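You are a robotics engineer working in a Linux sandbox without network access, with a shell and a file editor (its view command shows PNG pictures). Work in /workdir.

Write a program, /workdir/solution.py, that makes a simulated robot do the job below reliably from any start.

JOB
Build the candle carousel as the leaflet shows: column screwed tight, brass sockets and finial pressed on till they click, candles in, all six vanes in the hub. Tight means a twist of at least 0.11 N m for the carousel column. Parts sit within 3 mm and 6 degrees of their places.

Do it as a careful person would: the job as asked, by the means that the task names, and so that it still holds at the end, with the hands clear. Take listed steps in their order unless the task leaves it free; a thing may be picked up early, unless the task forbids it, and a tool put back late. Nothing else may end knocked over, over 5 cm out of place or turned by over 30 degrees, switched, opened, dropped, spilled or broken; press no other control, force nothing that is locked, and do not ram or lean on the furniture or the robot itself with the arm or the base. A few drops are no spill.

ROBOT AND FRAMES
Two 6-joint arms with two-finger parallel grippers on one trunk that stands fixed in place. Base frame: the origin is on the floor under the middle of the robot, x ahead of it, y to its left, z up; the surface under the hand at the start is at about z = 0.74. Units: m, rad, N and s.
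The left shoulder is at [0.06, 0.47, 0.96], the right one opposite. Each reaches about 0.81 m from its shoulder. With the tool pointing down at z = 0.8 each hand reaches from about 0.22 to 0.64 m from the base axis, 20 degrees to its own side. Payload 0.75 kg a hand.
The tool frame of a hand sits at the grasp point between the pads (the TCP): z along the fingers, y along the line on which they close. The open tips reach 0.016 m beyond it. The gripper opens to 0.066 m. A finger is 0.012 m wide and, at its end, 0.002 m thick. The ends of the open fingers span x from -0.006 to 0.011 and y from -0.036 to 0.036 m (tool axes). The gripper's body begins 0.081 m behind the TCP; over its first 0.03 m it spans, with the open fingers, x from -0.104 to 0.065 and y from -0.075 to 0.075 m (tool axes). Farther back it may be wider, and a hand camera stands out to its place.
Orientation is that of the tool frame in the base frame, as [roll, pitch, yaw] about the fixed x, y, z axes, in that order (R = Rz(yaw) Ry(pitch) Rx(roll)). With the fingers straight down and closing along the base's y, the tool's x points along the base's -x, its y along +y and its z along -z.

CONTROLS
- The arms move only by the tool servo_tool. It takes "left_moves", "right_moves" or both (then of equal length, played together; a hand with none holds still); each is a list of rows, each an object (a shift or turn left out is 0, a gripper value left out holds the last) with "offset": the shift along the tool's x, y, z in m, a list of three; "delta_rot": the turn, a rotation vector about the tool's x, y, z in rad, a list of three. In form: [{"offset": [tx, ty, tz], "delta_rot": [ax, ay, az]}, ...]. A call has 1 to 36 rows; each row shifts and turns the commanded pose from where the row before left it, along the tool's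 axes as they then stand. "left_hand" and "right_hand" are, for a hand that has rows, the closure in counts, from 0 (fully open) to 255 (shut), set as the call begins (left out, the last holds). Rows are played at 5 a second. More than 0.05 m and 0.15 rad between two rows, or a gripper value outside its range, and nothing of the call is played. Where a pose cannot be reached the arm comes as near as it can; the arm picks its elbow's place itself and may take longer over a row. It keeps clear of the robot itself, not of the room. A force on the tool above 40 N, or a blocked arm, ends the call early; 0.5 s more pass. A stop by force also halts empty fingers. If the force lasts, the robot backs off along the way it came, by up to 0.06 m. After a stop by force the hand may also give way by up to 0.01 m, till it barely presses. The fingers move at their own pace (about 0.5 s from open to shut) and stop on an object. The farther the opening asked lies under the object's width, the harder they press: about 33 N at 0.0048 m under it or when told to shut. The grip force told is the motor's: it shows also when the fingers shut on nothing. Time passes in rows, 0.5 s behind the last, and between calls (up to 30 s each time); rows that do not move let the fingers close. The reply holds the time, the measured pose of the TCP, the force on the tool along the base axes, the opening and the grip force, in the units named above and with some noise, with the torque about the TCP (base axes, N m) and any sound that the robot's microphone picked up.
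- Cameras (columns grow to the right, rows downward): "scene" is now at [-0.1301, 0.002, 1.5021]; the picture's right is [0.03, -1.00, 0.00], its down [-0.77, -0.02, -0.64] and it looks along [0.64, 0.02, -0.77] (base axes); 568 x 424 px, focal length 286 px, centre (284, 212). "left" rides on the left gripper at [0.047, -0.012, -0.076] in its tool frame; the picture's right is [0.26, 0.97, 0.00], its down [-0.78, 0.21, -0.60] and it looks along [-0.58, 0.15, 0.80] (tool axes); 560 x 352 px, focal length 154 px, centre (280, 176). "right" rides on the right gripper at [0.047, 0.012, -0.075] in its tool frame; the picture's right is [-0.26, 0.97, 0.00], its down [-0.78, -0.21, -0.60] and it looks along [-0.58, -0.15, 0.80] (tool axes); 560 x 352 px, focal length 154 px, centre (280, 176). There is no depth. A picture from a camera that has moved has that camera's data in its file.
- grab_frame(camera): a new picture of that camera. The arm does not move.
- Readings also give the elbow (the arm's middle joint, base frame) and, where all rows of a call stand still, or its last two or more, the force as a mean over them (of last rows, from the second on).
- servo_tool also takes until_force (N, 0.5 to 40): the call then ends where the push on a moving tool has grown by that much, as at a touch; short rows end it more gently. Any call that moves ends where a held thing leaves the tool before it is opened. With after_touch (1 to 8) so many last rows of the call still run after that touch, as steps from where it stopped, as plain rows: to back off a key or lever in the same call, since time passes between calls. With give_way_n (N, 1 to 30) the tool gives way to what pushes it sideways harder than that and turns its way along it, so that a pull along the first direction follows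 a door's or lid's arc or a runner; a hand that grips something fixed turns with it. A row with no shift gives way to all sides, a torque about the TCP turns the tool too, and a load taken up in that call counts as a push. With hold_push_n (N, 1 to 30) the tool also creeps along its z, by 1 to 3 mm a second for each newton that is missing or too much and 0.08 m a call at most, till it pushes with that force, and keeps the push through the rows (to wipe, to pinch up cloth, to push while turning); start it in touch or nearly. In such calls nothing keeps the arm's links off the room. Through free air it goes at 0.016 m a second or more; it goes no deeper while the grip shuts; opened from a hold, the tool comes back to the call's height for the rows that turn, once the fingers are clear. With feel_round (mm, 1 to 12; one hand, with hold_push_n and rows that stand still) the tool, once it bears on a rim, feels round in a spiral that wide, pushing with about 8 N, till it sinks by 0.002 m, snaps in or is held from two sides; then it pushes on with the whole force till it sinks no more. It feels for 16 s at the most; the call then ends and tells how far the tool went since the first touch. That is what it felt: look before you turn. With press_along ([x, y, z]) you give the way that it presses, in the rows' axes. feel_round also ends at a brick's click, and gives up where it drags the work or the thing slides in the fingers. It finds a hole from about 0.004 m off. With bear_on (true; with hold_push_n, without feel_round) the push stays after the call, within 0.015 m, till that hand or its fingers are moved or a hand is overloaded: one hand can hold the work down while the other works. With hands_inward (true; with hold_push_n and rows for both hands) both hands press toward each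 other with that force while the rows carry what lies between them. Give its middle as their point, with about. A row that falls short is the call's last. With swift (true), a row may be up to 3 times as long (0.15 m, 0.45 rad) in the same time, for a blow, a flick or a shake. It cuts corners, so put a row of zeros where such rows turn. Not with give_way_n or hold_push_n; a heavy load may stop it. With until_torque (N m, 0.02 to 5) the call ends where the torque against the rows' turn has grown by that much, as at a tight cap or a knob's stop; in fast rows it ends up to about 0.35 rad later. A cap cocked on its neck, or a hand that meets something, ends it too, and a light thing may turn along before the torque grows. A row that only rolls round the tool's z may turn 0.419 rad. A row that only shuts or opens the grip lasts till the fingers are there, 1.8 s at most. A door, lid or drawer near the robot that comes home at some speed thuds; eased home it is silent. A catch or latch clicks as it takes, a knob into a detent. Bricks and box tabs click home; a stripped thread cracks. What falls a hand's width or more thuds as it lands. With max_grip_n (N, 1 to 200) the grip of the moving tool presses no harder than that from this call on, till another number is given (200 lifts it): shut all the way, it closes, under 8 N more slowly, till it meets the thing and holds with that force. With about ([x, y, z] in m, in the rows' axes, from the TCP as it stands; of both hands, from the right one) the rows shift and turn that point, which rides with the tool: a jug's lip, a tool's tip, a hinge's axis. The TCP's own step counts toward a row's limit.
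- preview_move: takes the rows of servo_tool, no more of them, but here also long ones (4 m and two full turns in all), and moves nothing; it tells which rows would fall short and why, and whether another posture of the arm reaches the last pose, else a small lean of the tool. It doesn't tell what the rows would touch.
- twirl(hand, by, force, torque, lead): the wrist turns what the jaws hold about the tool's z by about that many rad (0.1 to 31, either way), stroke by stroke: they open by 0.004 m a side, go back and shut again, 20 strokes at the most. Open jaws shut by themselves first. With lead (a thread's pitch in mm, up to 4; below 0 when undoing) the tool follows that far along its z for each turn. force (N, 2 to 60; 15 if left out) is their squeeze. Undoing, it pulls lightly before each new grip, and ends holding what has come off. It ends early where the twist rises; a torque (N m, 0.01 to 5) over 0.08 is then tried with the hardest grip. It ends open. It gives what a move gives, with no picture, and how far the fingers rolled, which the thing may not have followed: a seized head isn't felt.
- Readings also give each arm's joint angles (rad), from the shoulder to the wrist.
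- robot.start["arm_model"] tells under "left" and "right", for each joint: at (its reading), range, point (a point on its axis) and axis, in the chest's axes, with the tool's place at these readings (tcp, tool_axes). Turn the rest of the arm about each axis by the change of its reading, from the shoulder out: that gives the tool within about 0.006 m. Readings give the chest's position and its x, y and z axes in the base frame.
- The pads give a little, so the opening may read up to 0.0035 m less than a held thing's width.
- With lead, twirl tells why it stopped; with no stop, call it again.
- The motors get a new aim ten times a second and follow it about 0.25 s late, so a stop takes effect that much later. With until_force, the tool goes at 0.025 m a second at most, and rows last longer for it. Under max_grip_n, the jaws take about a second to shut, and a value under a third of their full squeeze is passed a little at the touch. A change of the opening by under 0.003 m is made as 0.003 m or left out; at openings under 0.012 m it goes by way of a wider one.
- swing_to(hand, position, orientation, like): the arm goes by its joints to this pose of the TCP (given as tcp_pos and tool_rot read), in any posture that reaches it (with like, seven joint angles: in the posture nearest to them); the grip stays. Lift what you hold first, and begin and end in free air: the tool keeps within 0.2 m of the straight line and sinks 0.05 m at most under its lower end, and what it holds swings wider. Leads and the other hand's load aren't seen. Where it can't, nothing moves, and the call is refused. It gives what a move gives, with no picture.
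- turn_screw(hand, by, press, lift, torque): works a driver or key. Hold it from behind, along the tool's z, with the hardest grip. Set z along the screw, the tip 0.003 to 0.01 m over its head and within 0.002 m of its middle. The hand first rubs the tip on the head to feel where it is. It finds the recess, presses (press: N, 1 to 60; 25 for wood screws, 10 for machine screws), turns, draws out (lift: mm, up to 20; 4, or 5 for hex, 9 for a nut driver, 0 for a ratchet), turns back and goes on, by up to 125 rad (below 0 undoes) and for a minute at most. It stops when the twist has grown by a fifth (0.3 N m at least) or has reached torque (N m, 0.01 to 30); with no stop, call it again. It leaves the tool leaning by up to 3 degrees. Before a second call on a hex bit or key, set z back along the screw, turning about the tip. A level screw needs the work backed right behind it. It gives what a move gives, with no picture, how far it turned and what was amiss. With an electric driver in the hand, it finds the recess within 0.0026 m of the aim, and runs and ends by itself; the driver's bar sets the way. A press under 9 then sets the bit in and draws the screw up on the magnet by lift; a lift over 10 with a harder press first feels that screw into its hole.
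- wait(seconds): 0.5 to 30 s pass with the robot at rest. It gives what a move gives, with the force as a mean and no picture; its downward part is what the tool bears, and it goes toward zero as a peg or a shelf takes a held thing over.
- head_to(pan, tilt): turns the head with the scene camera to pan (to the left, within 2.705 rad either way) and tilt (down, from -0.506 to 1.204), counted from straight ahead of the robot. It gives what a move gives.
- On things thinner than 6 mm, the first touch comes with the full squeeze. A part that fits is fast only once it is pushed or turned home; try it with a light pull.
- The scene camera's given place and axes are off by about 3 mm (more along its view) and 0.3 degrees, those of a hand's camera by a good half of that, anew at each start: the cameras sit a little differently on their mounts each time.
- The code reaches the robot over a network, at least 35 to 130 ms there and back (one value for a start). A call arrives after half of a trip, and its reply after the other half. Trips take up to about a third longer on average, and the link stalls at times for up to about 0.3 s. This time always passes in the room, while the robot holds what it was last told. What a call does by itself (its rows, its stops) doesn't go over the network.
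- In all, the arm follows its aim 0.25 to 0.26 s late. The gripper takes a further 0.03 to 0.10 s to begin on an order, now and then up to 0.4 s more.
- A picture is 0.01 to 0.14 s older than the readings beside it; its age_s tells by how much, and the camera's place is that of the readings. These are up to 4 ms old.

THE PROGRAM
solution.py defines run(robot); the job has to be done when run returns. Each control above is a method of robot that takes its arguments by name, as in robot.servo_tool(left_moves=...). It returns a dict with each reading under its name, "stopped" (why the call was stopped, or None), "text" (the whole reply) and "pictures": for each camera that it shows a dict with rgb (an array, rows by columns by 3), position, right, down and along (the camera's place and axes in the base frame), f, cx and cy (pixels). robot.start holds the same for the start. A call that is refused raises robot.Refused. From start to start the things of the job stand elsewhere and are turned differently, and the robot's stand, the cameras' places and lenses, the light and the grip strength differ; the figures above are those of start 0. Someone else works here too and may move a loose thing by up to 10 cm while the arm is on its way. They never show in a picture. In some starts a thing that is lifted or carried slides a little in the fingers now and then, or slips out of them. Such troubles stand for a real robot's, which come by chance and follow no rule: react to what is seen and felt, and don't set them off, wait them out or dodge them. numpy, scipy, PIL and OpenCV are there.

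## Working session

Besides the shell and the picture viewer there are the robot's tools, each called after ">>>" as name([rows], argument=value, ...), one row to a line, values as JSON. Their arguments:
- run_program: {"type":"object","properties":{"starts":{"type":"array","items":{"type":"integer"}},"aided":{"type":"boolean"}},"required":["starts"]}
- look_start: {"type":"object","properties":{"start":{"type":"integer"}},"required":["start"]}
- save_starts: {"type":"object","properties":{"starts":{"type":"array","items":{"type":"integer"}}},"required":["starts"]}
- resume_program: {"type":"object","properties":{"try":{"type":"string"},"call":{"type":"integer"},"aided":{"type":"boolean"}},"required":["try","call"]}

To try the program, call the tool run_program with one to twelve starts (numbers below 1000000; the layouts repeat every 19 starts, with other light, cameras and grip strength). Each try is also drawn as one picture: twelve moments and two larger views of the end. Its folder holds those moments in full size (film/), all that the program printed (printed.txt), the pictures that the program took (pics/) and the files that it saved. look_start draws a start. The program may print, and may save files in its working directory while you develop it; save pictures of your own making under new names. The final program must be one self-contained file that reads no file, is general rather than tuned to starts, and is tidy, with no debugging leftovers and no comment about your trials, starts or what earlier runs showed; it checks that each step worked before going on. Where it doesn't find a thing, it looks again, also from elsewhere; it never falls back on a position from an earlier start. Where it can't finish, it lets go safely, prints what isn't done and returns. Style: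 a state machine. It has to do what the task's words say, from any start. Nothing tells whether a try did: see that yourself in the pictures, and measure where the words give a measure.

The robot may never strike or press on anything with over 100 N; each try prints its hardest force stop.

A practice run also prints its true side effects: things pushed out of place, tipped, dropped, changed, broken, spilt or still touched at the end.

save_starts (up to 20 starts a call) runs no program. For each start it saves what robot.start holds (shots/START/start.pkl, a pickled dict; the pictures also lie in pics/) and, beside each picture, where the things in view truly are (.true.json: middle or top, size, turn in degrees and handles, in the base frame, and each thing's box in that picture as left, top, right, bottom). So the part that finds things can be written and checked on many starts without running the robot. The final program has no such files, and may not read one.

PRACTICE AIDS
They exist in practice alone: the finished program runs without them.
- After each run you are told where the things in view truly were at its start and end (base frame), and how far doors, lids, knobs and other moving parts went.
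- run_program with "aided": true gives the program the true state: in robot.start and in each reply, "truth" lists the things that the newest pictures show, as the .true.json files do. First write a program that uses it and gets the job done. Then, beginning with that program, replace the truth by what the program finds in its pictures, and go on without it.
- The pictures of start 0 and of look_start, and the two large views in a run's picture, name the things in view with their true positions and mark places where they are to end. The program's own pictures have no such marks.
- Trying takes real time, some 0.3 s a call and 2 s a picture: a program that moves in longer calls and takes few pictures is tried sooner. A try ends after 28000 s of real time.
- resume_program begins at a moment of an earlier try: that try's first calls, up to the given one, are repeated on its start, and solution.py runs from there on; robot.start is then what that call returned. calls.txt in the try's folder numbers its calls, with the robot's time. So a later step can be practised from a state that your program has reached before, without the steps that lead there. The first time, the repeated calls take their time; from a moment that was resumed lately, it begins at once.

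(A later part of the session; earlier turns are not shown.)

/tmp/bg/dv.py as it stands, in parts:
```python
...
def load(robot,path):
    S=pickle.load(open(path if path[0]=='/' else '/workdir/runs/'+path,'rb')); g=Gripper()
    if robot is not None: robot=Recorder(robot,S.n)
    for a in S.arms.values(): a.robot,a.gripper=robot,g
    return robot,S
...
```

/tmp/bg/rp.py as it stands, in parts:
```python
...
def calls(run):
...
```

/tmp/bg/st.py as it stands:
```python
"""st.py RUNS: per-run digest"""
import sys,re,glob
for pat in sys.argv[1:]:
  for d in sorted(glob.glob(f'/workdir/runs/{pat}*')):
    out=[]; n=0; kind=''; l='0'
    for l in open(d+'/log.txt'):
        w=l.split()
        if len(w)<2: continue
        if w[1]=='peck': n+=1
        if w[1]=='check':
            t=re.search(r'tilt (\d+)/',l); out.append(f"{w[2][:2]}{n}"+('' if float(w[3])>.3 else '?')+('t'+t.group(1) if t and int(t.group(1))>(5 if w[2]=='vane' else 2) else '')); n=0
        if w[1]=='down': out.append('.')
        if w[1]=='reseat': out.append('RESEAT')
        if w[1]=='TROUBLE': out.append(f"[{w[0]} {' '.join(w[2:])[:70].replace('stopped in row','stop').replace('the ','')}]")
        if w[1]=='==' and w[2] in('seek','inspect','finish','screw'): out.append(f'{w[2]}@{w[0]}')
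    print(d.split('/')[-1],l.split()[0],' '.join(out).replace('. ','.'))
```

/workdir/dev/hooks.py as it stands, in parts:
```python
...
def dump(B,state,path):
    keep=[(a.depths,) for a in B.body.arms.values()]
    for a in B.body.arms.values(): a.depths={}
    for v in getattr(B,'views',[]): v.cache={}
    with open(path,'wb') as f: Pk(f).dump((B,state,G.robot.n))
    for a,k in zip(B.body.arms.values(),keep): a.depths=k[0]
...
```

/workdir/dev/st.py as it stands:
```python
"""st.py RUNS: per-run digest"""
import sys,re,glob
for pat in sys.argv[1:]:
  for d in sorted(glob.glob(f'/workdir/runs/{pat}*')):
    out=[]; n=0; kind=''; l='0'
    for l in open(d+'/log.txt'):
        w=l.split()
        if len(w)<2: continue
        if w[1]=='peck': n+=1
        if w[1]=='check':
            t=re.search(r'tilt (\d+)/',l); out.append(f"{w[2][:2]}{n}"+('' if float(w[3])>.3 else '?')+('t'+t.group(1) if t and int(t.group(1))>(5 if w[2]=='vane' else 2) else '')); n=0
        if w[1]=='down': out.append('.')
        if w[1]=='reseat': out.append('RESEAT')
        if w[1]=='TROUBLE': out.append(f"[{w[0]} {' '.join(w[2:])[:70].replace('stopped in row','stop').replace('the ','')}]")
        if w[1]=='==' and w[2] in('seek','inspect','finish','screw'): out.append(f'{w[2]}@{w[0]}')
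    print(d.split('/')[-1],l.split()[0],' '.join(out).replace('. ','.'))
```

>>> run_program(starts=[104,105,106,107,108,109,110,111], aided=true)

```text
start 104: the program ran to its end; ended at 2346 s after 1502 calls; force stops 0; side effects: none; picture: runs/056_start104/film.png
truly, at the start (base frame, m): carousel foot middle [0.503, -0.07, 0.766], turned -90.0 degrees; chime candle middle [0.343, -0.4, 0.79], turned -90.0 degrees; chime candle middle [0.413, -0.4, 0.79], turned -90.0 degrees; chime candle middle [0.483, -0.4, 0.79], turned -90.0 degrees; chime candle middle [0.553, -0.4, 0.79], turned -90.0 degrees; fan hub middle [0.28, -0.343, 0.759], turned -72.0 degrees; fan vane middle [0.363, 0.25, 0.764], turned 0.0 degrees; fan vane middle [0.363, 0.175, 0.764], turned 0.0 degrees; fan vane middle [0.404, 0.378, 0.746], turned 143.0 degrees; fan vane middle [0.518, 0.25, 0.764], turned 0.0 degrees; fan vane middle [0.518, 0.175, 0.764], turned 0.0 degrees; fan vane middle [0.518, 0.1, 0.764], turned 0.0 degrees; carousel column middle [0.642, -0.408, 0.754], turned -36.0 degrees; candle socket middle [0.276, -0.24, 0.754], turned 92.0 degrees; candle socket middle [0.324, -0.178, 0.763], turned 37.0 degrees; candle socket middle [0.481, -0.495, 0.753], turned 152.0 degrees
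truly, at the end (base frame, m): carousel foot middle [0.461, -0.169, 0.766], turned -173.0 degrees; chime candle middle [0.5, -0.12, 0.819], turned -96.0 degrees; chime candle middle [0.413, -0.131, 0.819], turned -33.0 degrees; fan hub middle [0.461, -0.169, 0.919], turned -110.0 degrees; fan vane middle [0.439, -0.231, 0.928], turned -110.0 degrees; fan vane middle [0.419, -0.118, 0.928], turned 130.0 degrees; fan vane middle [0.396, -0.18, 0.928], turned -170.0 degrees; fan vane middle [0.504, -0.22, 0.928], turned -50.0 degrees; fan vane middle [0.484, -0.107, 0.928], turned 70.0 degrees; fan vane middle [0.527, -0.157, 0.928], turned 10.0 degrees; carousel column middle [0.461, -0.169, 0.86], turned -44.0 degrees; candle socket middle [0.413, -0.131, 0.781], turned -130.0 degrees; candle socket middle [0.5, -0.12, 0.781], turned 1.0 degrees; candle socket middle [0.423, -0.218, 0.781], turned -2.0 degrees
lift: stopped in row 7 (right hand): the held thing left the tool; the commanded pose is now the measured one
The carousel is built.
calls 1502 3448s cpu 365s

start 105: the program ran to its end; ended at 2223 s after 1334 calls; force stops 0; side effects: none; picture: runs/056_start105/film.png
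truly, at the start (base frame, m): carousel foot middle [0.493, 0.079, 0.766], turned -88.0 degrees; chime candle middle [0.344, -0.256, 0.79], turned -88.0 degrees; chime candle middle [0.414, -0.254, 0.79], turned -88.0 degrees; chime candle middle [0.484, -0.251, 0.79], turned -88.0 degrees; chime candle middle [0.554, -0.249, 0.79], turned -88.0 degrees; fan hub middle [0.34, 0.135, 0.761], turned -12.0 degrees; fan vane middle [0.342, 0.394, 0.764], turned 2.0 degrees; fan vane middle [0.345, 0.32, 0.764], turned 2.0 degrees; fan vane middle [0.347, 0.244, 0.764], turned 2.0 degrees; fan vane middle [0.582, 0.393, 0.751], turned 152.0 degrees; fan vane middle [0.5, 0.325, 0.764], turned 2.0 degrees; fan vane middle [0.502, 0.25, 0.764], turned 2.0 degrees; carousel column middle [0.4, -0.33, 0.755], turned 166.0 degrees; candle socket middle [0.32, -0.293, 0.763], turned 81.0 degrees; candle socket middle [0.561, -0.338, 0.753], turned 4.0 degrees; candle socket middle [0.332, 0.039, 0.763], turned 14.0 degrees
truly, at the end (base frame, m): carousel foot middle [0.358, -0.109, 0.766], turned -174.0 degrees; chime candle middle [0.398, -0.061, 0.819], turned -130.0 degrees; chime candle middle [0.31, -0.07, 0.819], turned 40.0 degrees; chime candle middle [0.319, -0.158, 0.819], turned 72.0 degrees; fan hub middle [0.359, -0.109, 0.919], turned -21.0 degrees; fan vane middle [0.369, -0.175, 0.928], turned -81.0 degrees; fan vane middle [0.42, -0.133, 0.928], turned -22.0 degrees; fan vane middle [0.411, -0.068, 0.928], turned 39.0 degrees; fan vane middle [0.307, -0.15, 0.928], turned -141.0 degrees; fan vane middle [0.297, -0.085, 0.928], turned 158.0 degrees; fan vane middle [0.349, -0.044, 0.928], turned 99.0 degrees; carousel column middle [0.358, -0.109,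 0.86], turned -40.0 degrees; candle socket middle [0.31, -0.07, 0.781], turned 101.0 degrees; candle socket middle [0.319, -0.157, 0.781], turned 58.0 degrees; candle socket middle [0.398, -0.061, 0.782], turned -2.0 degrees; candle socket middle [0.406, -0.149, 0.781], turned -129.0 degrees
The carousel is built.
calls 1334 3257s cpu 335s

start 106: the program ran to its end; ended at 1920 s after 1292 calls; force stops 0; side effects: none; picture: runs/056_start106/film.png
truly, at the start (base frame, m): carousel foot middle [0.496, -0.012, 0.766], turned -89.0 degrees; chime candle middle [0.342, -0.344, 0.79], turned -89.0 degrees; chime candle middle [0.412, -0.343, 0.79], turned -89.0 degrees; chime candle middle [0.482, -0.342, 0.79], turned -89.0 degrees; chime candle middle [0.552, -0.341, 0.79], turned -89.0 degrees; fan hub middle [0.344, -0.084, 0.761], turned -56.0 degrees; fan vane middle [0.345, 0.388, 0.751], turned -153.0 degrees; fan vane middle [0.352, 0.231, 0.764], turned 1.0 degrees; fan vane middle [0.272, 0.039, 0.75], turned -88.0 degrees; fan vane middle [0.506, 0.308, 0.764], turned 1.0 degrees; fan vane middle [0.507, 0.233, 0.764], turned 1.0 degrees; fan vane middle [0.508, 0.159, 0.764], turned 1.0 degrees; carousel column middle [0.359, 0.084, 0.764], turned -159.0 degrees; candle socket middle [0.36, -0.179, 0.763], turned -110.0 degrees; candle socket middle [0.3, -0.307, 0.763], turned 66.0 degrees; candle socket middle [0.63, -0.397, 0.753], turned -84.0 degrees
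truly, at the end (base frame, m): carousel foot middle [0.449, -0.204, 0.766], turned 171.0 degrees; chime candle middle [0.399, -0.241, 0.819], turned 57.0 degrees; chime candle middle [0.413, -0.154, 0.819], turned 43.0 degrees; fan hub middle [0.449, -0.204, 0.919], turned -42.0 degrees; fan vane middle [0.385, -0.224, 0.928], turned -162.0 degrees; fan vane middle [0.4, -0.159, 0.928], turned 138.0 degrees; fan vane middle [0.512, -0.184, 0.928], turned 18.0 degrees; fan vane middle [0.435, -0.269, 0.928], turned -102.0 degrees; fan vane middle [0.498, -0.249, 0.928], turned -42.0 degrees; fan vane middle [0.463, -0.139, 0.928], turned 78.0 degrees; carousel column middle [0.449, -0.204, 0.86], turned 66.0 degrees; candle socket middle [0.412, -0.154, 0.781], turned -9.0 degrees; candle socket middle [0.485, -0.254, 0.781], turned -13.0 degrees; candle socket middle [0.399, -0.241, 0.781], turned 107.0 degrees; candle socket middle [0.499, -0.168, 0.781], turned -75.0 degrees; brass finial middle [0.449, -0.204, 0.955], turned 104.0 degrees
The carousel is built.
calls 1292 2919s cpu 230s

start 107: the program ran to its end; ended at 2785 s after 1686 calls; force stops 0; side effects: none; picture: runs/056_start107/film.png
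truly, at the start (base frame, m): carousel foot middle [0.553, 0.03, 0.766], turned -90.0 degrees; chime candle middle [0.393, -0.3, 0.79], turned -90.0 degrees; chime candle middle [0.463, -0.3, 0.79], turned -90.0 degrees; chime candle middle [0.533, -0.3, 0.79], turned -90.0 degrees; chime candle middle [0.603, -0.3, 0.79], turned -90.0 degrees; fan hub middle [0.477, -0.386, 0.75], turned -151.0 degrees; fan vane middle [0.32, 0.337, 0.747], turned 87.0 degrees; fan vane middle [0.342, 0.057, 0.753], turned -67.0 degrees; fan vane middle [0.323, 0.194, 0.751], turned 67.0 degrees; fan vane middle [0.568, 0.35, 0.764], turned 0.0 degrees; fan vane middle [0.568, 0.275, 0.764], turned 0.0 degrees; fan vane middle [0.568, 0.2, 0.764], turned 0.0 degrees; carousel column middle [0.646, -0.098, 0.764], turned 142.0 degrees; candle socket middle [0.308, -0.178, 0.753], turned 88.0 degrees; candle socket middle [0.463, -0.15, 0.763], turned 47.0 degrees; candle socket middle [0.373, -0.125, 0.763], turned 177.0 degrees
truly, at the end (base frame, m): carousel foot middle [0.45, -0.157, 0.766], turned 156.0 degrees; chime candle middle [0.428, -0.099, 0.819], turned -68.0 degrees; chime candle middle [0.507, -0.134, 0.819], turned -173.0 degrees; chime candle middle [0.472, -0.214, 0.819], turned 91.0 degrees; chime candle middle [0.392, -0.18, 0.819], turned -54.0 degrees; fan hub middle [0.45, -0.157, 0.919], turned -21.0 degrees; fan vane middle [0.398, -0.199, 0.928], turned -141.0 degrees; fan vane middle [0.501, -0.115, 0.928], turned 39.0 degrees; fan vane middle [0.44, -0.092, 0.928], turned 99.0 degrees; fan vane middle [0.388, -0.133, 0.928], turned 159.0 degrees; fan vane middle [0.46, -0.223, 0.928], turned -81.0 degrees; fan vane middle [0.512, -0.181, 0.928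], turned -21.0 degrees; carousel column middle [0.45, -0.157, 0.86], turned 27.0 degrees; candle socket middle [0.392, -0.179, 0.781], turned 92.0 degrees; candle socket middle [0.427, -0.099, 0.781], turned -148.0 degrees; candle socket middle [0.473, -0.215, 0.781], turned -171.0 degrees
The carousel is built.
calls 1686 3983s cpu 420s

start 108: the program ran to its end; ended at 2406 s after 1560 calls; force stops 0; side effects: none; picture: runs/056_start108/film.png
truly, at the start (base frame, m): carousel foot middle [0.558, 0.138, 0.766], turned -90.0 degrees; chime candle middle [0.396, -0.191, 0.79], turned -90.0 degrees; chime candle middle [0.466, -0.191, 0.79], turned -90.0 degrees; chime candle middle [0.536, -0.192, 0.79], turned -90.0 degrees; chime candle middle [0.606, -0.192, 0.79], turned -90.0 degrees; fan hub middle [0.375, -0.275, 0.755], turned 28.0 degrees; fan vane middle [0.368, 0.557, 0.751], turned 0.0 degrees; fan vane middle [0.419, 0.384, 0.764], turned 0.0 degrees; fan vane middle [0.419, 0.309, 0.764], turned 0.0 degrees; fan vane middle [0.575, 0.458, 0.764], turned 0.0 degrees; fan vane middle [0.62, 0.507, 0.753], turned 174.0 degrees; fan vane middle [0.574, 0.308, 0.764], turned 0.0 degrees; carousel column middle [0.359, 0.046, 0.764], turned -178.0 degrees; candle socket middle [0.377, 0.196, 0.763], turned -16.0 degrees; candle socket middle [0.534, -0.292, 0.753], turned 105.0 degrees; candle socket middle [0.651, -0.239, 0.763], turned 70.0 degrees
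truly, at the end (base frame, m): carousel foot middle [0.411, 0.107, 0.766], turned 89.0 degrees; chime candle middle [0.454, 0.062, 0.819], turned 20.0 degrees; chime candle middle [0.366, 0.064, 0.819], turned 135.0 degrees; chime candle middle [0.456, 0.15, 0.819], turned 110.0 degrees; chime candle middle [0.368, 0.152, 0.819], turned -130.0 degrees; fan hub middle [0.411, 0.107, 0.919], turned 2.0 degrees; fan vane middle [0.376, 0.163, 0.928], turned 122.0 degrees; fan vane middle [0.38, 0.048, 0.928], turned -118.0 degrees; fan vane middle [0.447, 0.051, 0.928], turned -58.0 degrees; fan vane middle [0.442, 0.165, 0.928], turned 62.0 degrees; fan vane middle [0.345, 0.104, 0.928], turned -178.0 degrees; fan vane middle [0.478, 0.109, 0.928], turned 2.0 degrees; carousel column middle [0.411, 0.107, 0.86], turned 149.0 degrees; candle socket middle [0.367, 0.064, 0.781], turned -154.0 degrees; candle socket middle [0.456, 0.15, 0.781], turned 35.0 degrees; candle socket middle [0.368, 0.152, 0.782], turned 94.0 degrees
The carousel is built.
calls 1560 3607s cpu 314s

start 109: the program ran to its end; ended at 2309 s after 1515 calls; force stops 0; side effects: none; picture: runs/056_start109/film.png
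truly, at the start (base frame, m): carousel foot middle [0.503, 0.08, 0.766], turned -90.0 degrees; chime candle middle [0.343, -0.25, 0.79], turned -90.0 degrees; chime candle middle [0.413, -0.25, 0.79], turned -90.0 degrees; chime candle middle [0.483, -0.25, 0.79], turned -90.0 degrees; chime candle middle [0.553, -0.25, 0.79], turned -90.0 degrees; fan hub middle [0.653, -0.253, 0.75], turned -118.0 degrees; fan vane middle [0.397, 0.447, 0.753], turned -140.0 degrees; fan vane middle [0.363, 0.325, 0.764], turned 0.0 degrees; fan vane middle [0.308, 0.203, 0.753], turned -38.0 degrees; fan vane middle [0.518, 0.4, 0.764], turned 0.0 degrees; fan vane middle [0.518, 0.325, 0.764], turned 0.0 degrees; fan vane middle [0.518, 0.25, 0.764], turned 0.0 degrees; carousel column middle [0.484, -0.136, 0.764], turned 51.0 degrees; candle socket middle [0.276, -0.048, 0.755], turned 92.0 degrees; candle socket middle [0.349, -0.286, 0.763], turned -80.0 degrees; candle socket middle [0.567, -0.346, 0.753], turned -21.0 degrees
truly, at the end (base frame, m): carousel foot middle [0.411, -0.108, 0.766], turned -168.0 degrees; chime candle middle [0.462, -0.142, 0.819], turned -93.0 degrees; chime candle middle [0.444, -0.056, 0.819], turned -117.0 degrees; chime candle middle [0.359, -0.074, 0.819], turned -59.0 degrees; chime candle middle [0.377, -0.16, 0.819], turned 88.0 degrees; fan hub middle [0.411, -0.108, 0.919], turned -80.0 degrees; fan vane middle [0.36, -0.151, 0.928], turned -140.0 degrees; fan vane middle [0.473, -0.131, 0.928], turned -20.0 degrees; fan vane middle [0.461, -0.065, 0.928], turned 40.0 degrees; fan vane middle [0.422, -0.173, 0.928], turned -80.0 degrees; fan vane middle [0.348, -0.086, 0.928], turned 160.0 degrees; fan vane middle [0.399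, -0.043, 0.928], turned 100.0 degrees; carousel column middle [0.411, -0.108, 0.86], turned 133.0 degrees; candle socket middle [0.463, -0.142, 0.782], turned 33.0 degrees; candle socket middle [0.359, -0.074, 0.782], turned 127.0 degrees; candle socket middle [0.377, -0.16, 0.782], turned 179.0 degrees
set_down: stopped in row 10 (right hand): the held thing left the tool; the commanded pose is now the measured one
The carousel is built.
calls 1515 3186s cpu 290s

start 110: the program ran to its end; ended at 2343 s after 1531 calls; force stops 0; side effects: none; picture: runs/056_start110/film.png
truly, at the start (base frame, m): carousel foot middle [0.503, 0.18, 0.766], turned -90.0 degrees; chime candle middle [0.343, -0.15, 0.79], turned -90.0 degrees; chime candle middle [0.413, -0.15, 0.79], turned -90.0 degrees; chime candle middle [0.483, -0.15, 0.79], turned -90.0 degrees; chime candle middle [0.553, -0.15, 0.79], turned -90.0 degrees; fan hub middle [0.296, -0.171, 0.761], turned 1.0 degrees; fan vane middle [0.394, 0.637, 0.746], turned -77.0 degrees; fan vane middle [0.363, 0.425, 0.764], turned 0.0 degrees; fan vane middle [0.313, 0.269, 0.753], turned -23.0 degrees; fan vane middle [0.518, 0.5, 0.764], turned 0.0 degrees; fan vane middle [0.518, 0.425, 0.764], turned 0.0 degrees; fan vane middle [0.518, 0.35, 0.764], turned 0.0 degrees; carousel column middle [0.376, -0.228, 0.753], turned -93.0 degrees; candle socket middle [0.602, 0.018, 0.763], turned 125.0 degrees; candle socket middle [0.507, 0.026, 0.763], turned -51.0 degrees; candle socket middle [0.445, -0.011, 0.763], turned 20.0 degrees
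truly, at the end (base frame, m): carousel foot middle [0.434, 0.16, 0.766], turned -176.0 degrees; chime candle middle [0.394, 0.113, 0.819], turned -135.0 degrees; chime candle middle [0.481, 0.12, 0.819], turned -30.0 degrees; chime candle middle [0.475, 0.207, 0.819], turned 67.0 degrees; chime candle middle [0.387, 0.201, 0.819], turned 173.0 degrees; fan hub middle [0.434, 0.16, 0.919], turned 64.0 degrees; fan vane middle [0.397, 0.215, 0.928], turned 124.0 degrees; fan vane middle [0.405, 0.1, 0.928], turned -116.0 degrees; fan vane middle [0.472, 0.105, 0.928], turned -56.0 degrees; fan vane middle [0.368, 0.155, 0.928], turned -176.0 degrees; fan vane middle [0.463, 0.22, 0.928], turned 64.0 degrees; fan vane middle [0.5, 0.165, 0.928], turned 4.0 degrees; carousel column middle [0.434, 0.16, 0.86], turned 176.0 degrees; candle socket middle [0.394, 0.113, 0.781], turned 129.0 degrees; candle socket middle [0.481, 0.12, 0.781], turned 8.0 degrees; candle socket middle [0.475, 0.207, 0.782], turned 161.0 degrees
The carousel is built.
calls 1531 3429s cpu 323s

start 111: the program ran to its end; ended at 2390 s after 1572 calls; force stops 0; side effects: none; picture: runs/056_start111/film.png
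truly, at the start (base frame, m): carousel foot middle [0.498, 0.042, 0.766], turned -89.0 degrees; chime candle middle [0.343, -0.29, 0.79], turned -89.0 degrees; chime candle middle [0.413, -0.289, 0.79], turned -89.0 degrees; chime candle middle [0.483, -0.288, 0.79], turned -89.0 degrees; chime candle middle [0.553, -0.287, 0.79], turned -89.0 degrees; fan hub middle [0.587, -0.335, 0.761], turned -88.0 degrees; fan vane middle [0.329, 0.431, 0.751], turned -80.0 degrees; fan vane middle [0.354, 0.285, 0.764], turned 1.0 degrees; fan vane middle [0.356, 0.21, 0.764], turned 1.0 degrees; fan vane middle [0.532, 0.4, 0.753], turned -57.0 degrees; fan vane middle [0.509, 0.287, 0.764], turned 1.0 degrees; fan vane middle [0.511, 0.212, 0.764], turned 1.0 degrees; carousel column middle [0.582, -0.215, 0.764], turned -92.0 degrees; candle socket middle [0.363, -0.137, 0.763], turned -63.0 degrees; candle socket middle [0.599, -0.259, 0.763], turned -44.0 degrees; candle socket middle [0.346, 0.013, 0.763], turned 137.0 degrees
truly, at the end (base frame, m): carousel foot middle [0.359, -0.135, 0.766], turned -166.0 degrees; chime candle middle [0.391, -0.082, 0.819], turned -86.0 degrees; chime candle middle [0.306, -0.103, 0.819], turned -52.0 degrees; chime candle middle [0.326, -0.188, 0.819], turned 98.0 degrees; fan hub middle [0.359, -0.135, 0.919], turned -130.0 degrees; fan vane middle [0.316, -0.186, 0.928], turned -130.0 degrees; fan vane middle [0.424, -0.147, 0.928], turned -10.0 degrees; fan vane middle [0.401, -0.084, 0.928], turned 50.0 degrees; fan vane middle [0.382, -0.197, 0.928], turned -70.0 degrees; fan vane middle [0.294, -0.124, 0.928], turned 170.0 degrees; fan vane middle [0.336, -0.073, 0.928], turned 110.0 degrees; carousel column middle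 [0.359, -0.135, 0.86], turned 46.0 degrees; candle socket middle [0.306, -0.103, 0.781], turned 67.0 degrees; candle socket middle [0.391, -0.082, 0.781], turned 101.0 degrees; candle socket middle [0.326, -0.188, 0.781], turned 126.0 degrees; brass finial middle [0.359, -0.135, 0.955], turned -153.0 degrees
lift: stopped in row 6 (left hand): the held thing left the tool; the commanded pose is now the measured one
lift: stopped in row 7 (right hand): the held thing left the tool; the commanded pose is now the measured one
The carousel is built.
calls 1572 3457s cpu 305s
```

```bash
cd /workdir/dev; python3 st.py 056; cd ../runs; for d in 05[56]_*; do echo "$d snaps: $(grep -E 'check (socket|finial)' $d/log.txt | grep -c snap) | $(grep -o 'heard: [a-z ,]*' $d/log.txt | sort | uniq -c | tr '\n' ' ') | $(grep ' stroke' $d/log.txt | tail -1 | cut -d' ' -f2-)"; done
```

```text
056_start104 1501 .co2 screw@148 so1 so1 .so1 so1 ca1 ca1 ca1 ca1 hu1 .va1 .va1 .va1 .va2 .va1 .va1 [1218 stop 7 (right hand): held thing left tool; comma] inspect@1222 seek@1234 .......fi1 RESEAT fi0 inspect@1489 finish@1501
056_start105 1333 ...co1 screw@209 so1 so1 so1 .so1 ca1 ca1 ca1 ca1 hu1 .va1 va1 .va1 va1 .va2 .va1 ...fi1 RESEAT fi0 inspect@1321 finish@1333
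056_start106 1291 ...co1 screw@193 so1 so1 so1 so1 ca1 ca1 ca1 ca1 hu1 va1 .va1 .va1 .va1 .va1 .va4 ..fi1 RESEAT fi0 inspect@1279 finish@1291
056_start107 1685 ......co1 screw@283 so1 so1 ..so1 .so1 ca1 ca1 ca1 ca1 hu1 .va1 ..va1 .va1 .va1 .va1 ...va1? va0? va0 .fi2 RESEAT fi0 inspect@1672 finish@1685
056_start108 1559 ....co2 screw@240 .so1 so1 ..so1 .so1 .ca1 .ca2 .ca2 .ca1 .hu1 va1 va1 va1 va1 .va2 .va2 fi1 RESEAT fi0 inspect@1547 finish@1559
056_start109 1514 [84 stop 10 (right hand): held thing left tool; comm] seek@88 ....co2 screw@295 so1t58 .so1 so1 so1 ca2 ca1 ca1 ca1 hu1 .va1 .va2 .va1 va1 .va1 ..va2 .fi1 RESEAT fi0 inspect@1502 finish@1514
056_start110 1530 ..co1 screw@183 .so1 .so1 .so1 .so1 .ca1 .ca1 .ca1 .ca1 .hu1 .va1 .va1 va1 va1 va1 va3 .fi1 RESEAT fi0 inspect@1518 finish@1530
056_start111 1571 ..[135 stop 6 (left hand): held thing left tool; comman] inspect@139 ..co1 screw@261 so1 so1 so1 .so1 ca1 ca1 ca1 ca1 hu1 .va2 va2 .va1 .va1 .va1 .va5 .[1392 stop 7 (right hand): held thing left tool; comma] inspect@1396 seek@1408 ..fi2 RESEAT fi0 inspect@1559 finish@1571
055_start101 snaps: 5 |       5 heard: snap  | stroke 4 107.5 24.2 [1.1 0.9] [0.02 0.04 0.  0.02 0.05 0.2 0.22 0.14 0.28]
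055_start103 snaps: 5 |       5 heard: snap  | stroke 5 109.0 25.0 [1.3 -0.8] [0.02 -0.01 0.02 0.07 0.07 0.21 0.21 0.24 0.26]
055_start88 snaps: 5 |       5 heard: snap  | stroke 4 108.1 23.6 [0.8 0.7] [0.05 0.06 0.04 0.01 0.04 0.08 0.22 0.14 0.36]
055_start95 snaps: 5 |       5 heard: snap  | stroke 5 99.9 22.0 [1.6 -0.3] [0.23 0.11 0.18 0.25 0.2 0.14 0.18 0.24 0.28]
055_start96 snaps: 5 |       5 heard: snap  | stroke 4 109.4 25.0 [2.2 -0.7] [0.04 0.06 0.04 0.08 0.09 0.06 0.04 0.11 0.33]
055_start97 snaps: 5 |       5 heard: snap  | stroke 4 107.3 23.8 [1.3 0.1] [0.06 0.06 0.06 0.02 0.05 0.04 0.06 0.19 0.42]
055_start98 snaps: 5 |       5 heard: snap  | stroke 4 107.0 24.0 [1. 0.8] [0.  0.07 0.09 0.06 0.03 0.02 0.23 0.18 0.27]
055_start99 snaps: 5 |       5 heard: snap  | stroke 5 106.8 23.2 [0.8 -1.1] [0.04 0.04 0.02 0.03 0.04 0.04 0.2 0.16 0.36]
056_start104 snaps: 5 |       5 heard: snap  | stroke 5 99.7 22.0 [1.4 1.9] [0.2 0.16 0.26 0.18 0.18 0.18 0.22 0.25 0.31]
056_start105 snaps: 5 |       5 heard: snap  | stroke 4 105.6 23.9 [0.9 0.5] [0.03 0.04 0.05 0.07 0.04 0.08 0.02 0.2 0.34]
056_start106 snaps: 5 |       5 heard: snap  | stroke 4 106.7 23.9 [2. -0.5] [0.04 0.02 0.02 0.  0.06 0.03 0.04 0.19 0.32]
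056_start107 snaps: 5 |       5 heard: snap  | stroke 4 105.7 23.5 [0.9 0.4] [0.06 0.04 0.07 0.06 0.07 0.06 0.06 0.16 0.36]
056_start108 snaps: 5 |       5 heard: snap  | stroke 5 109.5 25.1 [1.4 -1.2] [0.06 0.06 0.04 0.04 0.04 0.04 0.17 0.24 0.18]
056_start109 snaps: 5 |       5 heard: snap  | stroke 4 109.5 24.8 [1.1 0.3] [0.03 0.09 0.08 0.08 0.06 0.08 0.26 0.24 0.2 ]
056_start110 snaps: 5 |       5 heard: snap  | stroke 4 111.5 25.1 [0.9 -1. ] [0.06 0.02 0.06 0.03 0.04 0.04 0.07 0.24 0.28]
056_start111 snaps: 5 |       5 heard: snap  | stroke 4 106.9 23.8 [1.6 0.5] [0.03 0.04 0.02 0.04 0.02 0.07 0.03 0.22 0.29]
```

```bash
cd /workdir/dev; cat > t_yaw.py <<'E'
import pickle,glob,sys,re,numpy as np
for d in sorted(glob.glob(f'/workdir/runs/{sys.argv[1]}_*')):
    last=[int(l.split()[0]) for l in open(d+'/log.txt') if ' stroke ' in l][-1]
    f=open(d+'/calls.pkl','rb'); n=-1; Y=[]
    while True:
        try: name,k,r=pickle.load(f)
        except EOFError: break
        n+=1
        if n>last and isinstance(r,dict) and r.get('truth'):
            t={x['name']:x for x in r['truth']}
            if 'carousel foot' in t and 'carousel column' in t: Y.append((t['carousel column']['yaw']-t['carousel foot']['yaw'])%360)
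    Y=np.array(Y); print(d.split('/')[-1],len(Y),Y[:2],Y[-2:],Y.min(),Y.max())
print(t.get('carousel column'))
E
python3 t_yaw.py 056
```

```text
056_start104 1236 [130. 130.] [129. 129.] 129.0 130.0
056_start105 1039 [134. 134.] [134. 134.] 134.0 134.0
056_start106 1011 [255. 255.] [255. 255.] 255.0 255.0
056_start107 1313 [230. 231.] [231. 231.] 230.0 231.0
056_start108 1213 [60. 60.] [60. 60.] 60.0 60.0
056_start109 1129 [301. 301.] [301. 301.] 301.0 302.0
056_start110 1253 [352. 352.] [352. 352.] 351.0 352.0
056_start111 1219 [213. 213.] [212. 212.] 212.0 213.0
{'name': 'carousel column', 'centre': [0.359, -0.135, 0.86], 'size': [0.03, 0.03, 0.181], 'yaw': 46.0, 'tilt': 0, 'foot_top_z': [0.769, 0.95]}
```

```bash
cd /workdir/dev; cat > t_yaw2.py <<'E'
import pickle,glob,sys,re,numpy as np
for d in sys.argv[1:]:
    d='/workdir/runs/'+d
    S=[int(l.split()[0]) for l in open(d+'/log.txt') if ' stroke ' in l]
    print(d); print(''.join(l for l in open(d+'/log.txt') if ' stroke ' in l))
    f=open(d+'/calls.pkl','rb'); n=-1
    while n<S[-1]+3:
        name,k,r=pickle.load(f); n+=1
        if n>S[-1]-44 and isinstance(r,dict) and r.get('truth') and 'left_tcp_pos' in r:
            t={x['name']:x for x in r['truth']}; h='left' if 'left_moves' in k or k.get('hand')=='left' else 'right'
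            if len(k.get(h+'_moves',[]))>1: print(n,'foot',t['carousel foot']['yaw'],'rel',(t['carousel column']['yaw']-t['carousel foot']['yaw'])%360,'z',t['carousel column']['centre'][2],'roll',r[h+'_joint angles'][6],'tq',r[h+'_wrist_torque'][2],'F',r.get(h+'_mean force',r[h+'_ft_force']))
E
python3 t_yaw2.py 056_start104 056_start108 056_start106
```

```text
/workdir/runs/056_start104
159 stroke 0 114.4 25.3 [0.8 1. ] [0.03 0.06 0.04 0.06 0.03]
175 stroke 1 113.0 25.3 [1.1 -1.7] [0.03 0.06 0.04 0.06 0.03 0.02 0.02 0.08 0.05]
191 stroke 2 111.6 24.9 [0.7 -1.4] [0.03 0.02 0.02 0.08 0.05 0.04 0.05 0.06 0.06]
216 stroke 3 109.8 24.9 [1.1 -0.9] [0.07 0.02 0.08 0.07 0.05 0.02 0.04 0.03 0.07]
241 stroke 4 103.1 22.7 [1.8 -0.8] [0.04 0.04 0.06 0.05 0.06 0.04 0.06 0.06 0.09]
266 stroke 5 99.7 22.0 [1.4 1.9] [0.2 0.16 0.26 0.18 0.18 0.18 0.22 0.25 0.31]

223 foot -121.0 rel 72.0 z 0.861 roll -2.637 tq 0.01 F [-1.09, -0.66, -0.29]
224 foot -134.0 rel 53.0 z 0.861 roll -2.046 tq 0.05 F [-2.14, -0.73, 3.4]
226 foot -135.0 rel 20.0 z 0.861 roll -1.445 tq 0.04 F [1.15, 1.57, 3.91]
228 foot -135.0 rel 347.0 z 0.86 roll -0.846 tq 0.06 F [3.63, 2.53, 6.49]
230 foot -135.0 rel 312.0 z 0.86 roll -0.246 tq 0.06 F [1.84, 0.49, 5.62]
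232 foot -135.0 rel 278.0 z 0.86 roll 0.353 tq 0.09 F [1.69, -1.21, 4.99]
234 foot -135.0 rel 244.0 z 0.86 roll 0.955 tq 0.04 F [2.99, 0.04, 9.14]
236 foot -135.0 rel 210.0 z 0.86 roll 1.56 tq 0.05 F [1.45, -2.06, 13.91]
238 foot -135.0 rel 176.0 z 0.86 roll 2.157 tq 0.08 F [-3.03, -3.82, 13.2]
240 foot -135.0 rel 145.0 z 0.86 roll 2.754 tq 0.11 F [-0.07, -0.85, 12.44]
242 foot -135.0 rel 145.0 z 0.86 roll 2.756 tq -0.01 F [-3.3, -0.9, 2.0]
243 foot -135.0 rel 145.0 z 0.86 roll 2.756 tq -0.04 F [1.06, 1.0, 0.0]
244 foot -135.0 rel 145.0 z 0.86 roll -2.087 tq -0.01 F [1.6, 0.9, -2.0]
245 foot -135.0 rel 145.0 z 0.86 roll -2.63 tq -0.03 F [3.1, 2.0, -1.1]
247 foot -135.0 rel 145.0 z 0.86 roll -2.637 tq -0.01 F [1.12, 0.89, -2.52]
248 foot -135.0 rel 145.0 z 0.86 roll -2.637 tq 0.02 F [3.21, 2.2, -0.64]
249 foot -157.0 rel 134.0 z 0.86 roll -2.056 tq 0.19 F [-6.25, -4.12, 6.62]
251 foot -158.0 rel 130.0 z 0.86 roll -1.801 tq 0.14 F [-1.33, -1.17, 2.53]
253 foot -170.0 rel 130.0 z 0.86 roll -1.204 tq 0.26 F [-0.82, -2.13, 4.98]
255 foot -171.0 rel 130.0 z 0.86 roll -0.96 tq 0.19 F [0.73, -0.36, 8.79]
257 foot -173.0 rel 130.0 z 0.86 roll -0.354 tq 0.18 F [-0.89, -0.33, 4.3]
259 foot -174.0 rel 130.0 z 0.86 roll 0.248 tq 0.2 F [-0.06, 0.2, 11.36]
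261 foot -174.0 rel 130.0 z 0.86 roll 0.846 tq 0.25 F [1.69, 2.17, 11.63]
263 foot -174.0 rel 130.0 z 0.86 roll 1.1 tq 0.26 F [1.81, 2.39, 9.11]
265 foot -174.0 rel 130.0 z 0.86 roll 1.346 tq 0.32 F [1.86, 2.25, 12.23]
267 foot -174.0 rel 130.0 z 0.86 roll 1.347 tq -0.01 F [-2.4, -0.8, 2.1]
268 foot -174.0 rel 130.0 z 0.86 roll 1.347 tq 0.01 F [1.25, 1.36, 2.83]
269 foot -174.0 rel 130.0 z 0.86 roll 1.349 tq 0.02 F [0.3, -0.9, -2.6]
/workdir/runs/056_start108
250 stroke 0 108.3 22.9 [1.4 -0.6] [0.03 0.02 0.04 0.  0.05]
267 stroke 1 107.8 22.9 [-0.3 -1.4] [0.03 0.02 0.04 0.  0.05 0.05 0.03 0.04 0.02]
283 stroke 2 106.4 22.9 [-0.5 -1.3] [0.05 0.05 0.03 0.04 0.02 0.04 0.03 0.05 0.06]
309 stroke 3 103.4 22.6 [-1. -1.2] [0.02 0.03 0.02 0.06 0.04 0.04 0.08 0.08 0.04]
335 stroke 4 110.0 25.1 [-0.1 -0.6] [0.02 0.05 0.04 0.06 0.06 0.04 0.04 0.04 0.04]
347 stroke 5 109.5 25.1 [1.4 -1.2] [0.06 0.06 0.04 0.04 0.04 0.04 0.17 0.24 0.18]

304 foot 118.0 rel 94.0 z 0.861 roll -1.642 tq 0.08 F [-3.38, 1.16, 5.9]
306 foot 117.0 rel 62.0 z 0.861 roll -2.241 tq 0.09 F [-1.22, -0.67, 11.23]
308 foot 117.0 rel 27.0 z 0.861 roll -2.848 tq 0.03 F [-4.92, 3.81, 7.2]
310 foot 117.0 rel 27.0 z 0.861 roll -2.848 tq -0.01 F [-0.6, -1.4, 3.3]
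311 foot 117.0 rel 27.0 z 0.861 roll -2.848 tq -0.01 F [0.94, -1.01, 0.47]
312 foot 117.0 rel 27.0 z 0.861 roll 1.883 tq 0.01 F [-1.1, 1.1, -2.1]
313 foot 117.0 rel 27.0 z 0.861 roll 2.546 tq -0.01 F [-1.3, 1.5, -2.5]
315 foot 117.0 rel 27.0 z 0.861 roll 2.552 tq -0.02 F [-0.24, -0.56, -2.77]
316 foot 117.0 rel 27.0 z 0.861 roll 2.553 tq -0.02 F [0.56, -1.39, -2.95]
317 foot 117.0 rel 27.0 z 0.861 roll 2.555 tq 0.03 F [2.23, -2.72, -0.38]
318 foot 102.0 rel 8.0 z 0.861 roll 1.957 tq 0.02 F [-0.93, 1.48, 4.94]
320 foot 102.0 rel 333.0 z 0.861 roll 1.358 tq 0.06 F [0.9, -1.0, 7.33]
322 foot 102.0 rel 299.0 z 0.861 roll 0.759 tq 0.05 F [-0.25, -0.11, 4.28]
324 foot 102.0 rel 265.0 z 0.86 roll 0.162 tq 0.07 F [-1.21, 1.16, 4.53]
326 foot 102.0 rel 230.0 z 0.86 roll -0.442 tq 0.07 F [-2.02, 0.97, 4.93]
328 foot 102.0 rel 196.0 z 0.86 roll -1.038 tq 0.03 F [-4.31, 2.99, 5.22]
330 foot 102.0 rel 161.0 z 0.86 roll -1.644 tq 0.04 F [-2.38, 1.46, 5.57]
332 foot 102.0 rel 127.0 z 0.86 roll -2.243 tq 0.03 F [-1.14, 0.99, 6.3]
334 foot 102.0 rel 93.0 z 0.86 roll -2.847 tq 0.02 F [-3.9, 4.23, 5.15]
336 foot 102.0 rel 93.0 z 0.86 roll -2.847 tq 0.01 F [-0.8, 1.8, 2.1]
337 foot 102.0 rel 93.0 z 0.86 roll -2.847 tq -0.03 F [-0.83, 1.44, -0.51]
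338 foot 102.0 rel 93.0 z 0.86 roll 2.007 tq 0.0 F [1.3, -0.6, -0.9]
339 foot 102.0 rel 93.0 z 0.86 roll 2.543 tq -0.02 F [2.9, -2.9, -0.6]
341 foot 102.0 rel 93.0 z 0.86 roll 2.546 tq -0.03 F [-2.57, 2.56, -0.46]
342 foot 89.0 rel 73.0 z 0.86 roll 1.972 tq 0.2 F [-1.87, 2.08, 4.55]
344 foot 89.0 rel 63.0 z 0.86 roll 1.724 tq 0.23 F [-1.52, 1.74, 4.72]
346 foot 89.0 rel 60.0 z 0.86 roll 1.47 tq 0.18 F [0.69, -0.07, 4.77]
348 foot 89.0 rel 60.0 z 0.86 roll 1.468 tq -0.02 F [-4.4, 3.5, -0.5]
349 foot 89.0 rel 60.0 z 0.86 roll 1.468 tq 0.01 F [-3.93, 3.71, -1.92]
350 foot 89.0 rel 60.0 z 0.86 roll 1.466 tq 0.03 F [-0.4, 0.0, -3.1]
/workdir/runs/056_start106
203 stroke 0 110.4 23.7 [0.7 0.3] [0.03 0.05 0.06 0.04 0.03]
217 stroke 1 108.9 23.7 [0.7 0.4] [0.03 0.05 0.06 0.04 0.03 0.02 0.  0.02 0. ]
231 stroke 2 107.8 23.7 [0.8 0.2] [0.03 0.02 0.  0.02 0.  0.01 0.  0.02 0.04]
256 stroke 3 108.4 24.4 [1.4 -0.4] [0.  0.02 0.02 0.02 0.02 0.06 0.02 0.02 0.04]
281 stroke 4 106.7 23.9 [2. -0.5] [0.04 0.02 0.02 0.  0.06 0.03 0.04 0.19 0.32]

238 foot -165.0 rel 67.0 z 0.862 roll -2.555 tq -0.02 F [3.27, 2.44, -0.21]
239 foot 179.0 rel 49.0 z 0.861 roll -1.965 tq 0.02 F [-1.19, -1.65, 5.95]
241 foot 179.0 rel 15.0 z 0.861 roll -1.361 tq 0.01 F [-1.06, -0.92, 5.2]
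243 foot 179.0 rel 341.0 z 0.861 roll -0.763 tq 0.05 F [-0.3, -0.82, 6.65]
245 foot 179.0 rel 307.0 z 0.861 roll -0.159 tq 0.02 F [-2.04, -2.21, 5.89]
247 foot 179.0 rel 273.0 z 0.861 roll 0.435 tq 0.0 F [-2.84, -3.01, 6.12]
249 foot 179.0 rel 238.0 z 0.861 roll 1.038 tq 0.04 F [-1.26, -2.05, 6.1]
251 foot 179.0 rel 204.0 z 0.861 roll 1.635 tq 0.05 F [-3.38, -3.22, 6.76]
253 foot 179.0 rel 170.0 z 0.861 roll 2.238 tq 0.01 F [-0.39, -1.1, 6.94]
255 foot 179.0 rel 135.0 z 0.861 roll 2.841 tq 0.03 F [-1.68, -1.42, 5.93]
257 foot 179.0 rel 135.0 z 0.861 roll 2.843 tq 0.0 F [-2.5, -1.0, 1.1]
258 foot 179.0 rel 135.0 z 0.861 roll 2.843 tq 0.02 F [-2.17, -1.66, -0.47]
259 foot 179.0 rel 135.0 z 0.861 roll -1.888 tq 0.0 F [0.6, 0.9, -1.6]
260 foot 179.0 rel 135.0 z 0.861 roll -2.552 tq -0.01 F [1.5, 0.5, 0.0]
262 foot 179.0 rel 135.0 z 0.861 roll -2.555 tq 0.0 F [1.39, 1.16, -2.74]
263 foot 179.0 rel 135.0 z 0.861 roll -2.559 tq -0.01 F [2.49, 1.63, 0.04]
264 foot 179.0 rel 135.0 z 0.861 roll -2.559 tq -0.02 F [-2.49, -1.76, -0.99]
265 foot 179.0 rel 135.0 z 0.861 roll -2.559 tq -0.03 F [0.64, 0.82, 1.47]
266 foot 177.0 rel 103.0 z 0.86 roll -1.963 tq 0.01 F [-2.8, -1.32, 5.28]
268 foot 177.0 rel 69.0 z 0.86 roll -1.361 tq -0.01 F [-0.63, -0.28, 5.79]
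270 foot 177.0 rel 35.0 z 0.86 roll -0.761 tq 0.02 F [0.15, -0.97, 3.87]
272 foot 177.0 rel 1.0 z 0.86 roll -0.166 tq 0.06 F [1.09, -0.28, 4.81]
274 foot 177.0 rel 327.0 z 0.86 roll 0.433 tq 0.01 F [-1.43, -3.51, 5.64]
276 foot 177.0 rel 292.0 z 0.86 roll 1.038 tq 0.04 F [-2.34, -4.4, 6.15]
278 foot 177.0 rel 260.0 z 0.86 roll 1.628 tq 0.21 F [-1.56, -2.88, 5.89]
280 foot 172.0 rel 254.0 z 0.86 roll 1.869 tq 0.33 F [-0.51, -0.5, 4.63]
282 foot 171.0 rel 255.0 z 0.86 roll 1.871 tq 0.03 F [-0.9, -1.3, 1.0]
283 foot 171.0 rel 255.0 z 0.86 roll 1.871 tq 0.02 F [-1.12, -1.09, -0.96]
284 foot 171.0 rel 255.0 z 0.86 roll 1.873 tq 0.03 F [0.7, -1.3, -3.1]
```

```bash
cd /workdir/dev; cat > t_yaw3.py <<'E'
import pickle,glob,sys,re,numpy as np
out={}
for d in sorted(glob.glob('/workdir/runs/05[02456]_*')):
    S=[int(l.split()[0]) for l in open(d+'/log.txt') if ' stroke ' in l]
    s0=[int(l.split()[0]) for l in open(d+'/log.txt') if '== screw' in l]
    if not S: continue
    f=open(d+'/calls.pkl','rb'); n=-1; R=[]
    while n<S[-1]+3:
        name,k,r=pickle.load(f); n+=1
        if n>=s0[0] and isinstance(r,dict) and r.get('truth') and 'left_tcp_pos' in r:
            t={x['name']:x for x in r['truth']}; h='left' if 'left_moves' in k or k.get('hand')=='left' else 'right'
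            if 'carousel foot' in t and 'carousel column' in t: R.append((n,t['carousel foot']['yaw']-t['carousel column']['yaw'],r[h+'_wrist_torque'][2],r[h+'_joint angles'][6]*(1 if h=='right' else -1),r[h+'_gripper_width'],r[h+'_grip_force']))
    R=np.array(R); R[:,1]=np.unwrap(R[:,1],period=360); R[:,1]-=R[0,1]; out[d.split('/')[-1]]=R
    k=[i for i in range(1,len(R)-1) if R[i,4]<.03 and R[i,3]-R[i-1,3]>.1 and R[i,1]>R[-1,1]-60]
    print(d.split('/')[-1],R[-1,1],R[k[-1],5],' '.join(f"{R[i,1]-R[-1,1]:.0f}:{(R[i,2]+R[i+1,2])/2:.2f}" for i in k))
pickle.dump(out,open('/tmp/yaw.pkl','wb'))
E
python3 t_yaw3.py
```

```text
050_start57 1437.0 22.5 -34:0.06 0:0.27
050_start73 1439.0 17.5 -40:0.06 -7:0.20 -8:0.18 0:0.15 0:0.29
050_start74 1439.0 23.5 -26:0.06 0:0.36
050_start75 1482.0 20.3 -36:0.03 -4:0.23 0:0.23 0:0.25 0:0.19
050_start78 1440.0 18.7 -49:0.03 -15:0.17 0:0.16 -1:0.25 0:0.24 0:0.42
050_start80 1441.0 21.8 -28:0.07 0:0.21 0:0.01 -1:0.17 0:0.24 0:0.22 0:0.18
050_start81 1441.0 17.6 -44:0.01 -11:0.20 -1:0.24 -1:0.09 -1:0.13 -1:0.18 -1:0.09 0:0.17 -1:0.17 0:0.18
050_start83 1439.0 19.6 -26:0.07 -8:0.17 0:0.21 0:0.18 0:0.04 0:0.21 0:0.16 0:0.18 1:0.17 0:0.22 0:0.27
052_start100 1440.0 19.2 -30:0.01 -16:0.13 0:0.20 0:0.11 0:0.08 1:0.08 1:0.14 1:0.21 0:0.24 0:0.30
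052_start102 1440.0 24.2 -55:0.04 -23:0.11 0:0.34
052_start76 1439.0 20.8 -57:0.03 -23:0.11 1:0.23 0:0.18 0:0.22
052_start79 1439.0 19.7 -28:0.06 -11:0.14 -4:0.16 -4:0.02 -5:0.11 -5:0.19 -5:0.20 0:0.20
052_start82 1441.0 23.4 -49:0.07 -15:0.16 -1:0.24 -1:0.26 0:0.28
052_start89 1440.0 25.1 -50:0.01 -16:0.17 0:0.30
052_start92 1475.0 21.2 -30:0.03 -19:0.08 -8:0.18 0:0.21 0:0.17
054_start84 1440.0 25.5 -31:0.02 0:0.28
054_start85 1439.0 19.0 -55:0.04 -22:0.11 0:0.34
054_start87 1440.0 18.1 -49:0.04 -15:0.15 0:0.14 -1:0.14 0:0.19 0:0.12 -1:0.09 0:0.17 0:0.16 0:0.23 0:0.27
054_start88 1440.0 21.9 -26:0.04 0:0.40
054_start90 1455.0 18.1 -54:0.09 -20:0.11 -10:0.13 1:0.09 0:0.35
054_start91 1440.0 17.3 -57:0.01 -23:0.07 0:0.31
054_start93 1439.0 18.7 -47:0.07 -16:0.09 0:0.17 0:0.21 0:0.19 0:0.12 0:0.18 0:0.17 0:0.22 0:0.22 0:0.22
054_start94 1441.0 24.1 -29:0.03 0:0.26
055_start101 1483.0 18.7 -40:0.05 -6:0.20 0:0.22 0:0.14
055_start103 1439.0 22.7 -36:0.07 -3:0.21 1:0.21 0:0.23 0:0.27
055_start88 1455.0 24.8 -37:0.08 -4:0.23 1:0.14 0:0.36
055_start95 1440.0 23.2 -50:0.10 -17:0.14 1:0.11 1:0.23 1:0.23 0:0.11 0:0.17 1:0.25 1:0.20 1:0.14 1:0.18 0:0.23 0:0.28
055_start96 1440.0 21.6 -28:0.11 0:0.33
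055_start97 1439.0 21.6 -33:0.07 -1:0.19 1:0.41
055_start98 1439.0 18.3 -34:0.02 -1:0.23 1:0.18 0:0.27
055_start99 1469.0 20.1 -28:0.04 -6:0.21 1:0.16 0:0.36
056_start104 1469.0 19.1 -46:0.07 -15:0.09 -4:0.20 0:0.16 0:0.26 0:0.18 0:0.18 0:0.17 0:0.21 0:0.25 0:0.31
056_start105 1440.0 18.0 -29:0.03 0:0.21 0:0.33
056_start106 1439.0 24.2 -37:0.04 -5:0.19 1:0.32
056_start107 1439.0 25.1 -43:0.06 -13:0.15 0:0.35
056_start108 1440.0 19.6 -33:0.04 -13:0.17 -3:0.24 0:0.17
056_start109 1440.0 18.3 -34:0.08 -2:0.26 -1:0.24 0:0.21
056_start110 1455.0 24.1 -57:0.04 -23:0.07 0:0.24 0:0.28
056_start111 1440.0 18.2 -28:0.03 -6:0.22 1:0.29
```

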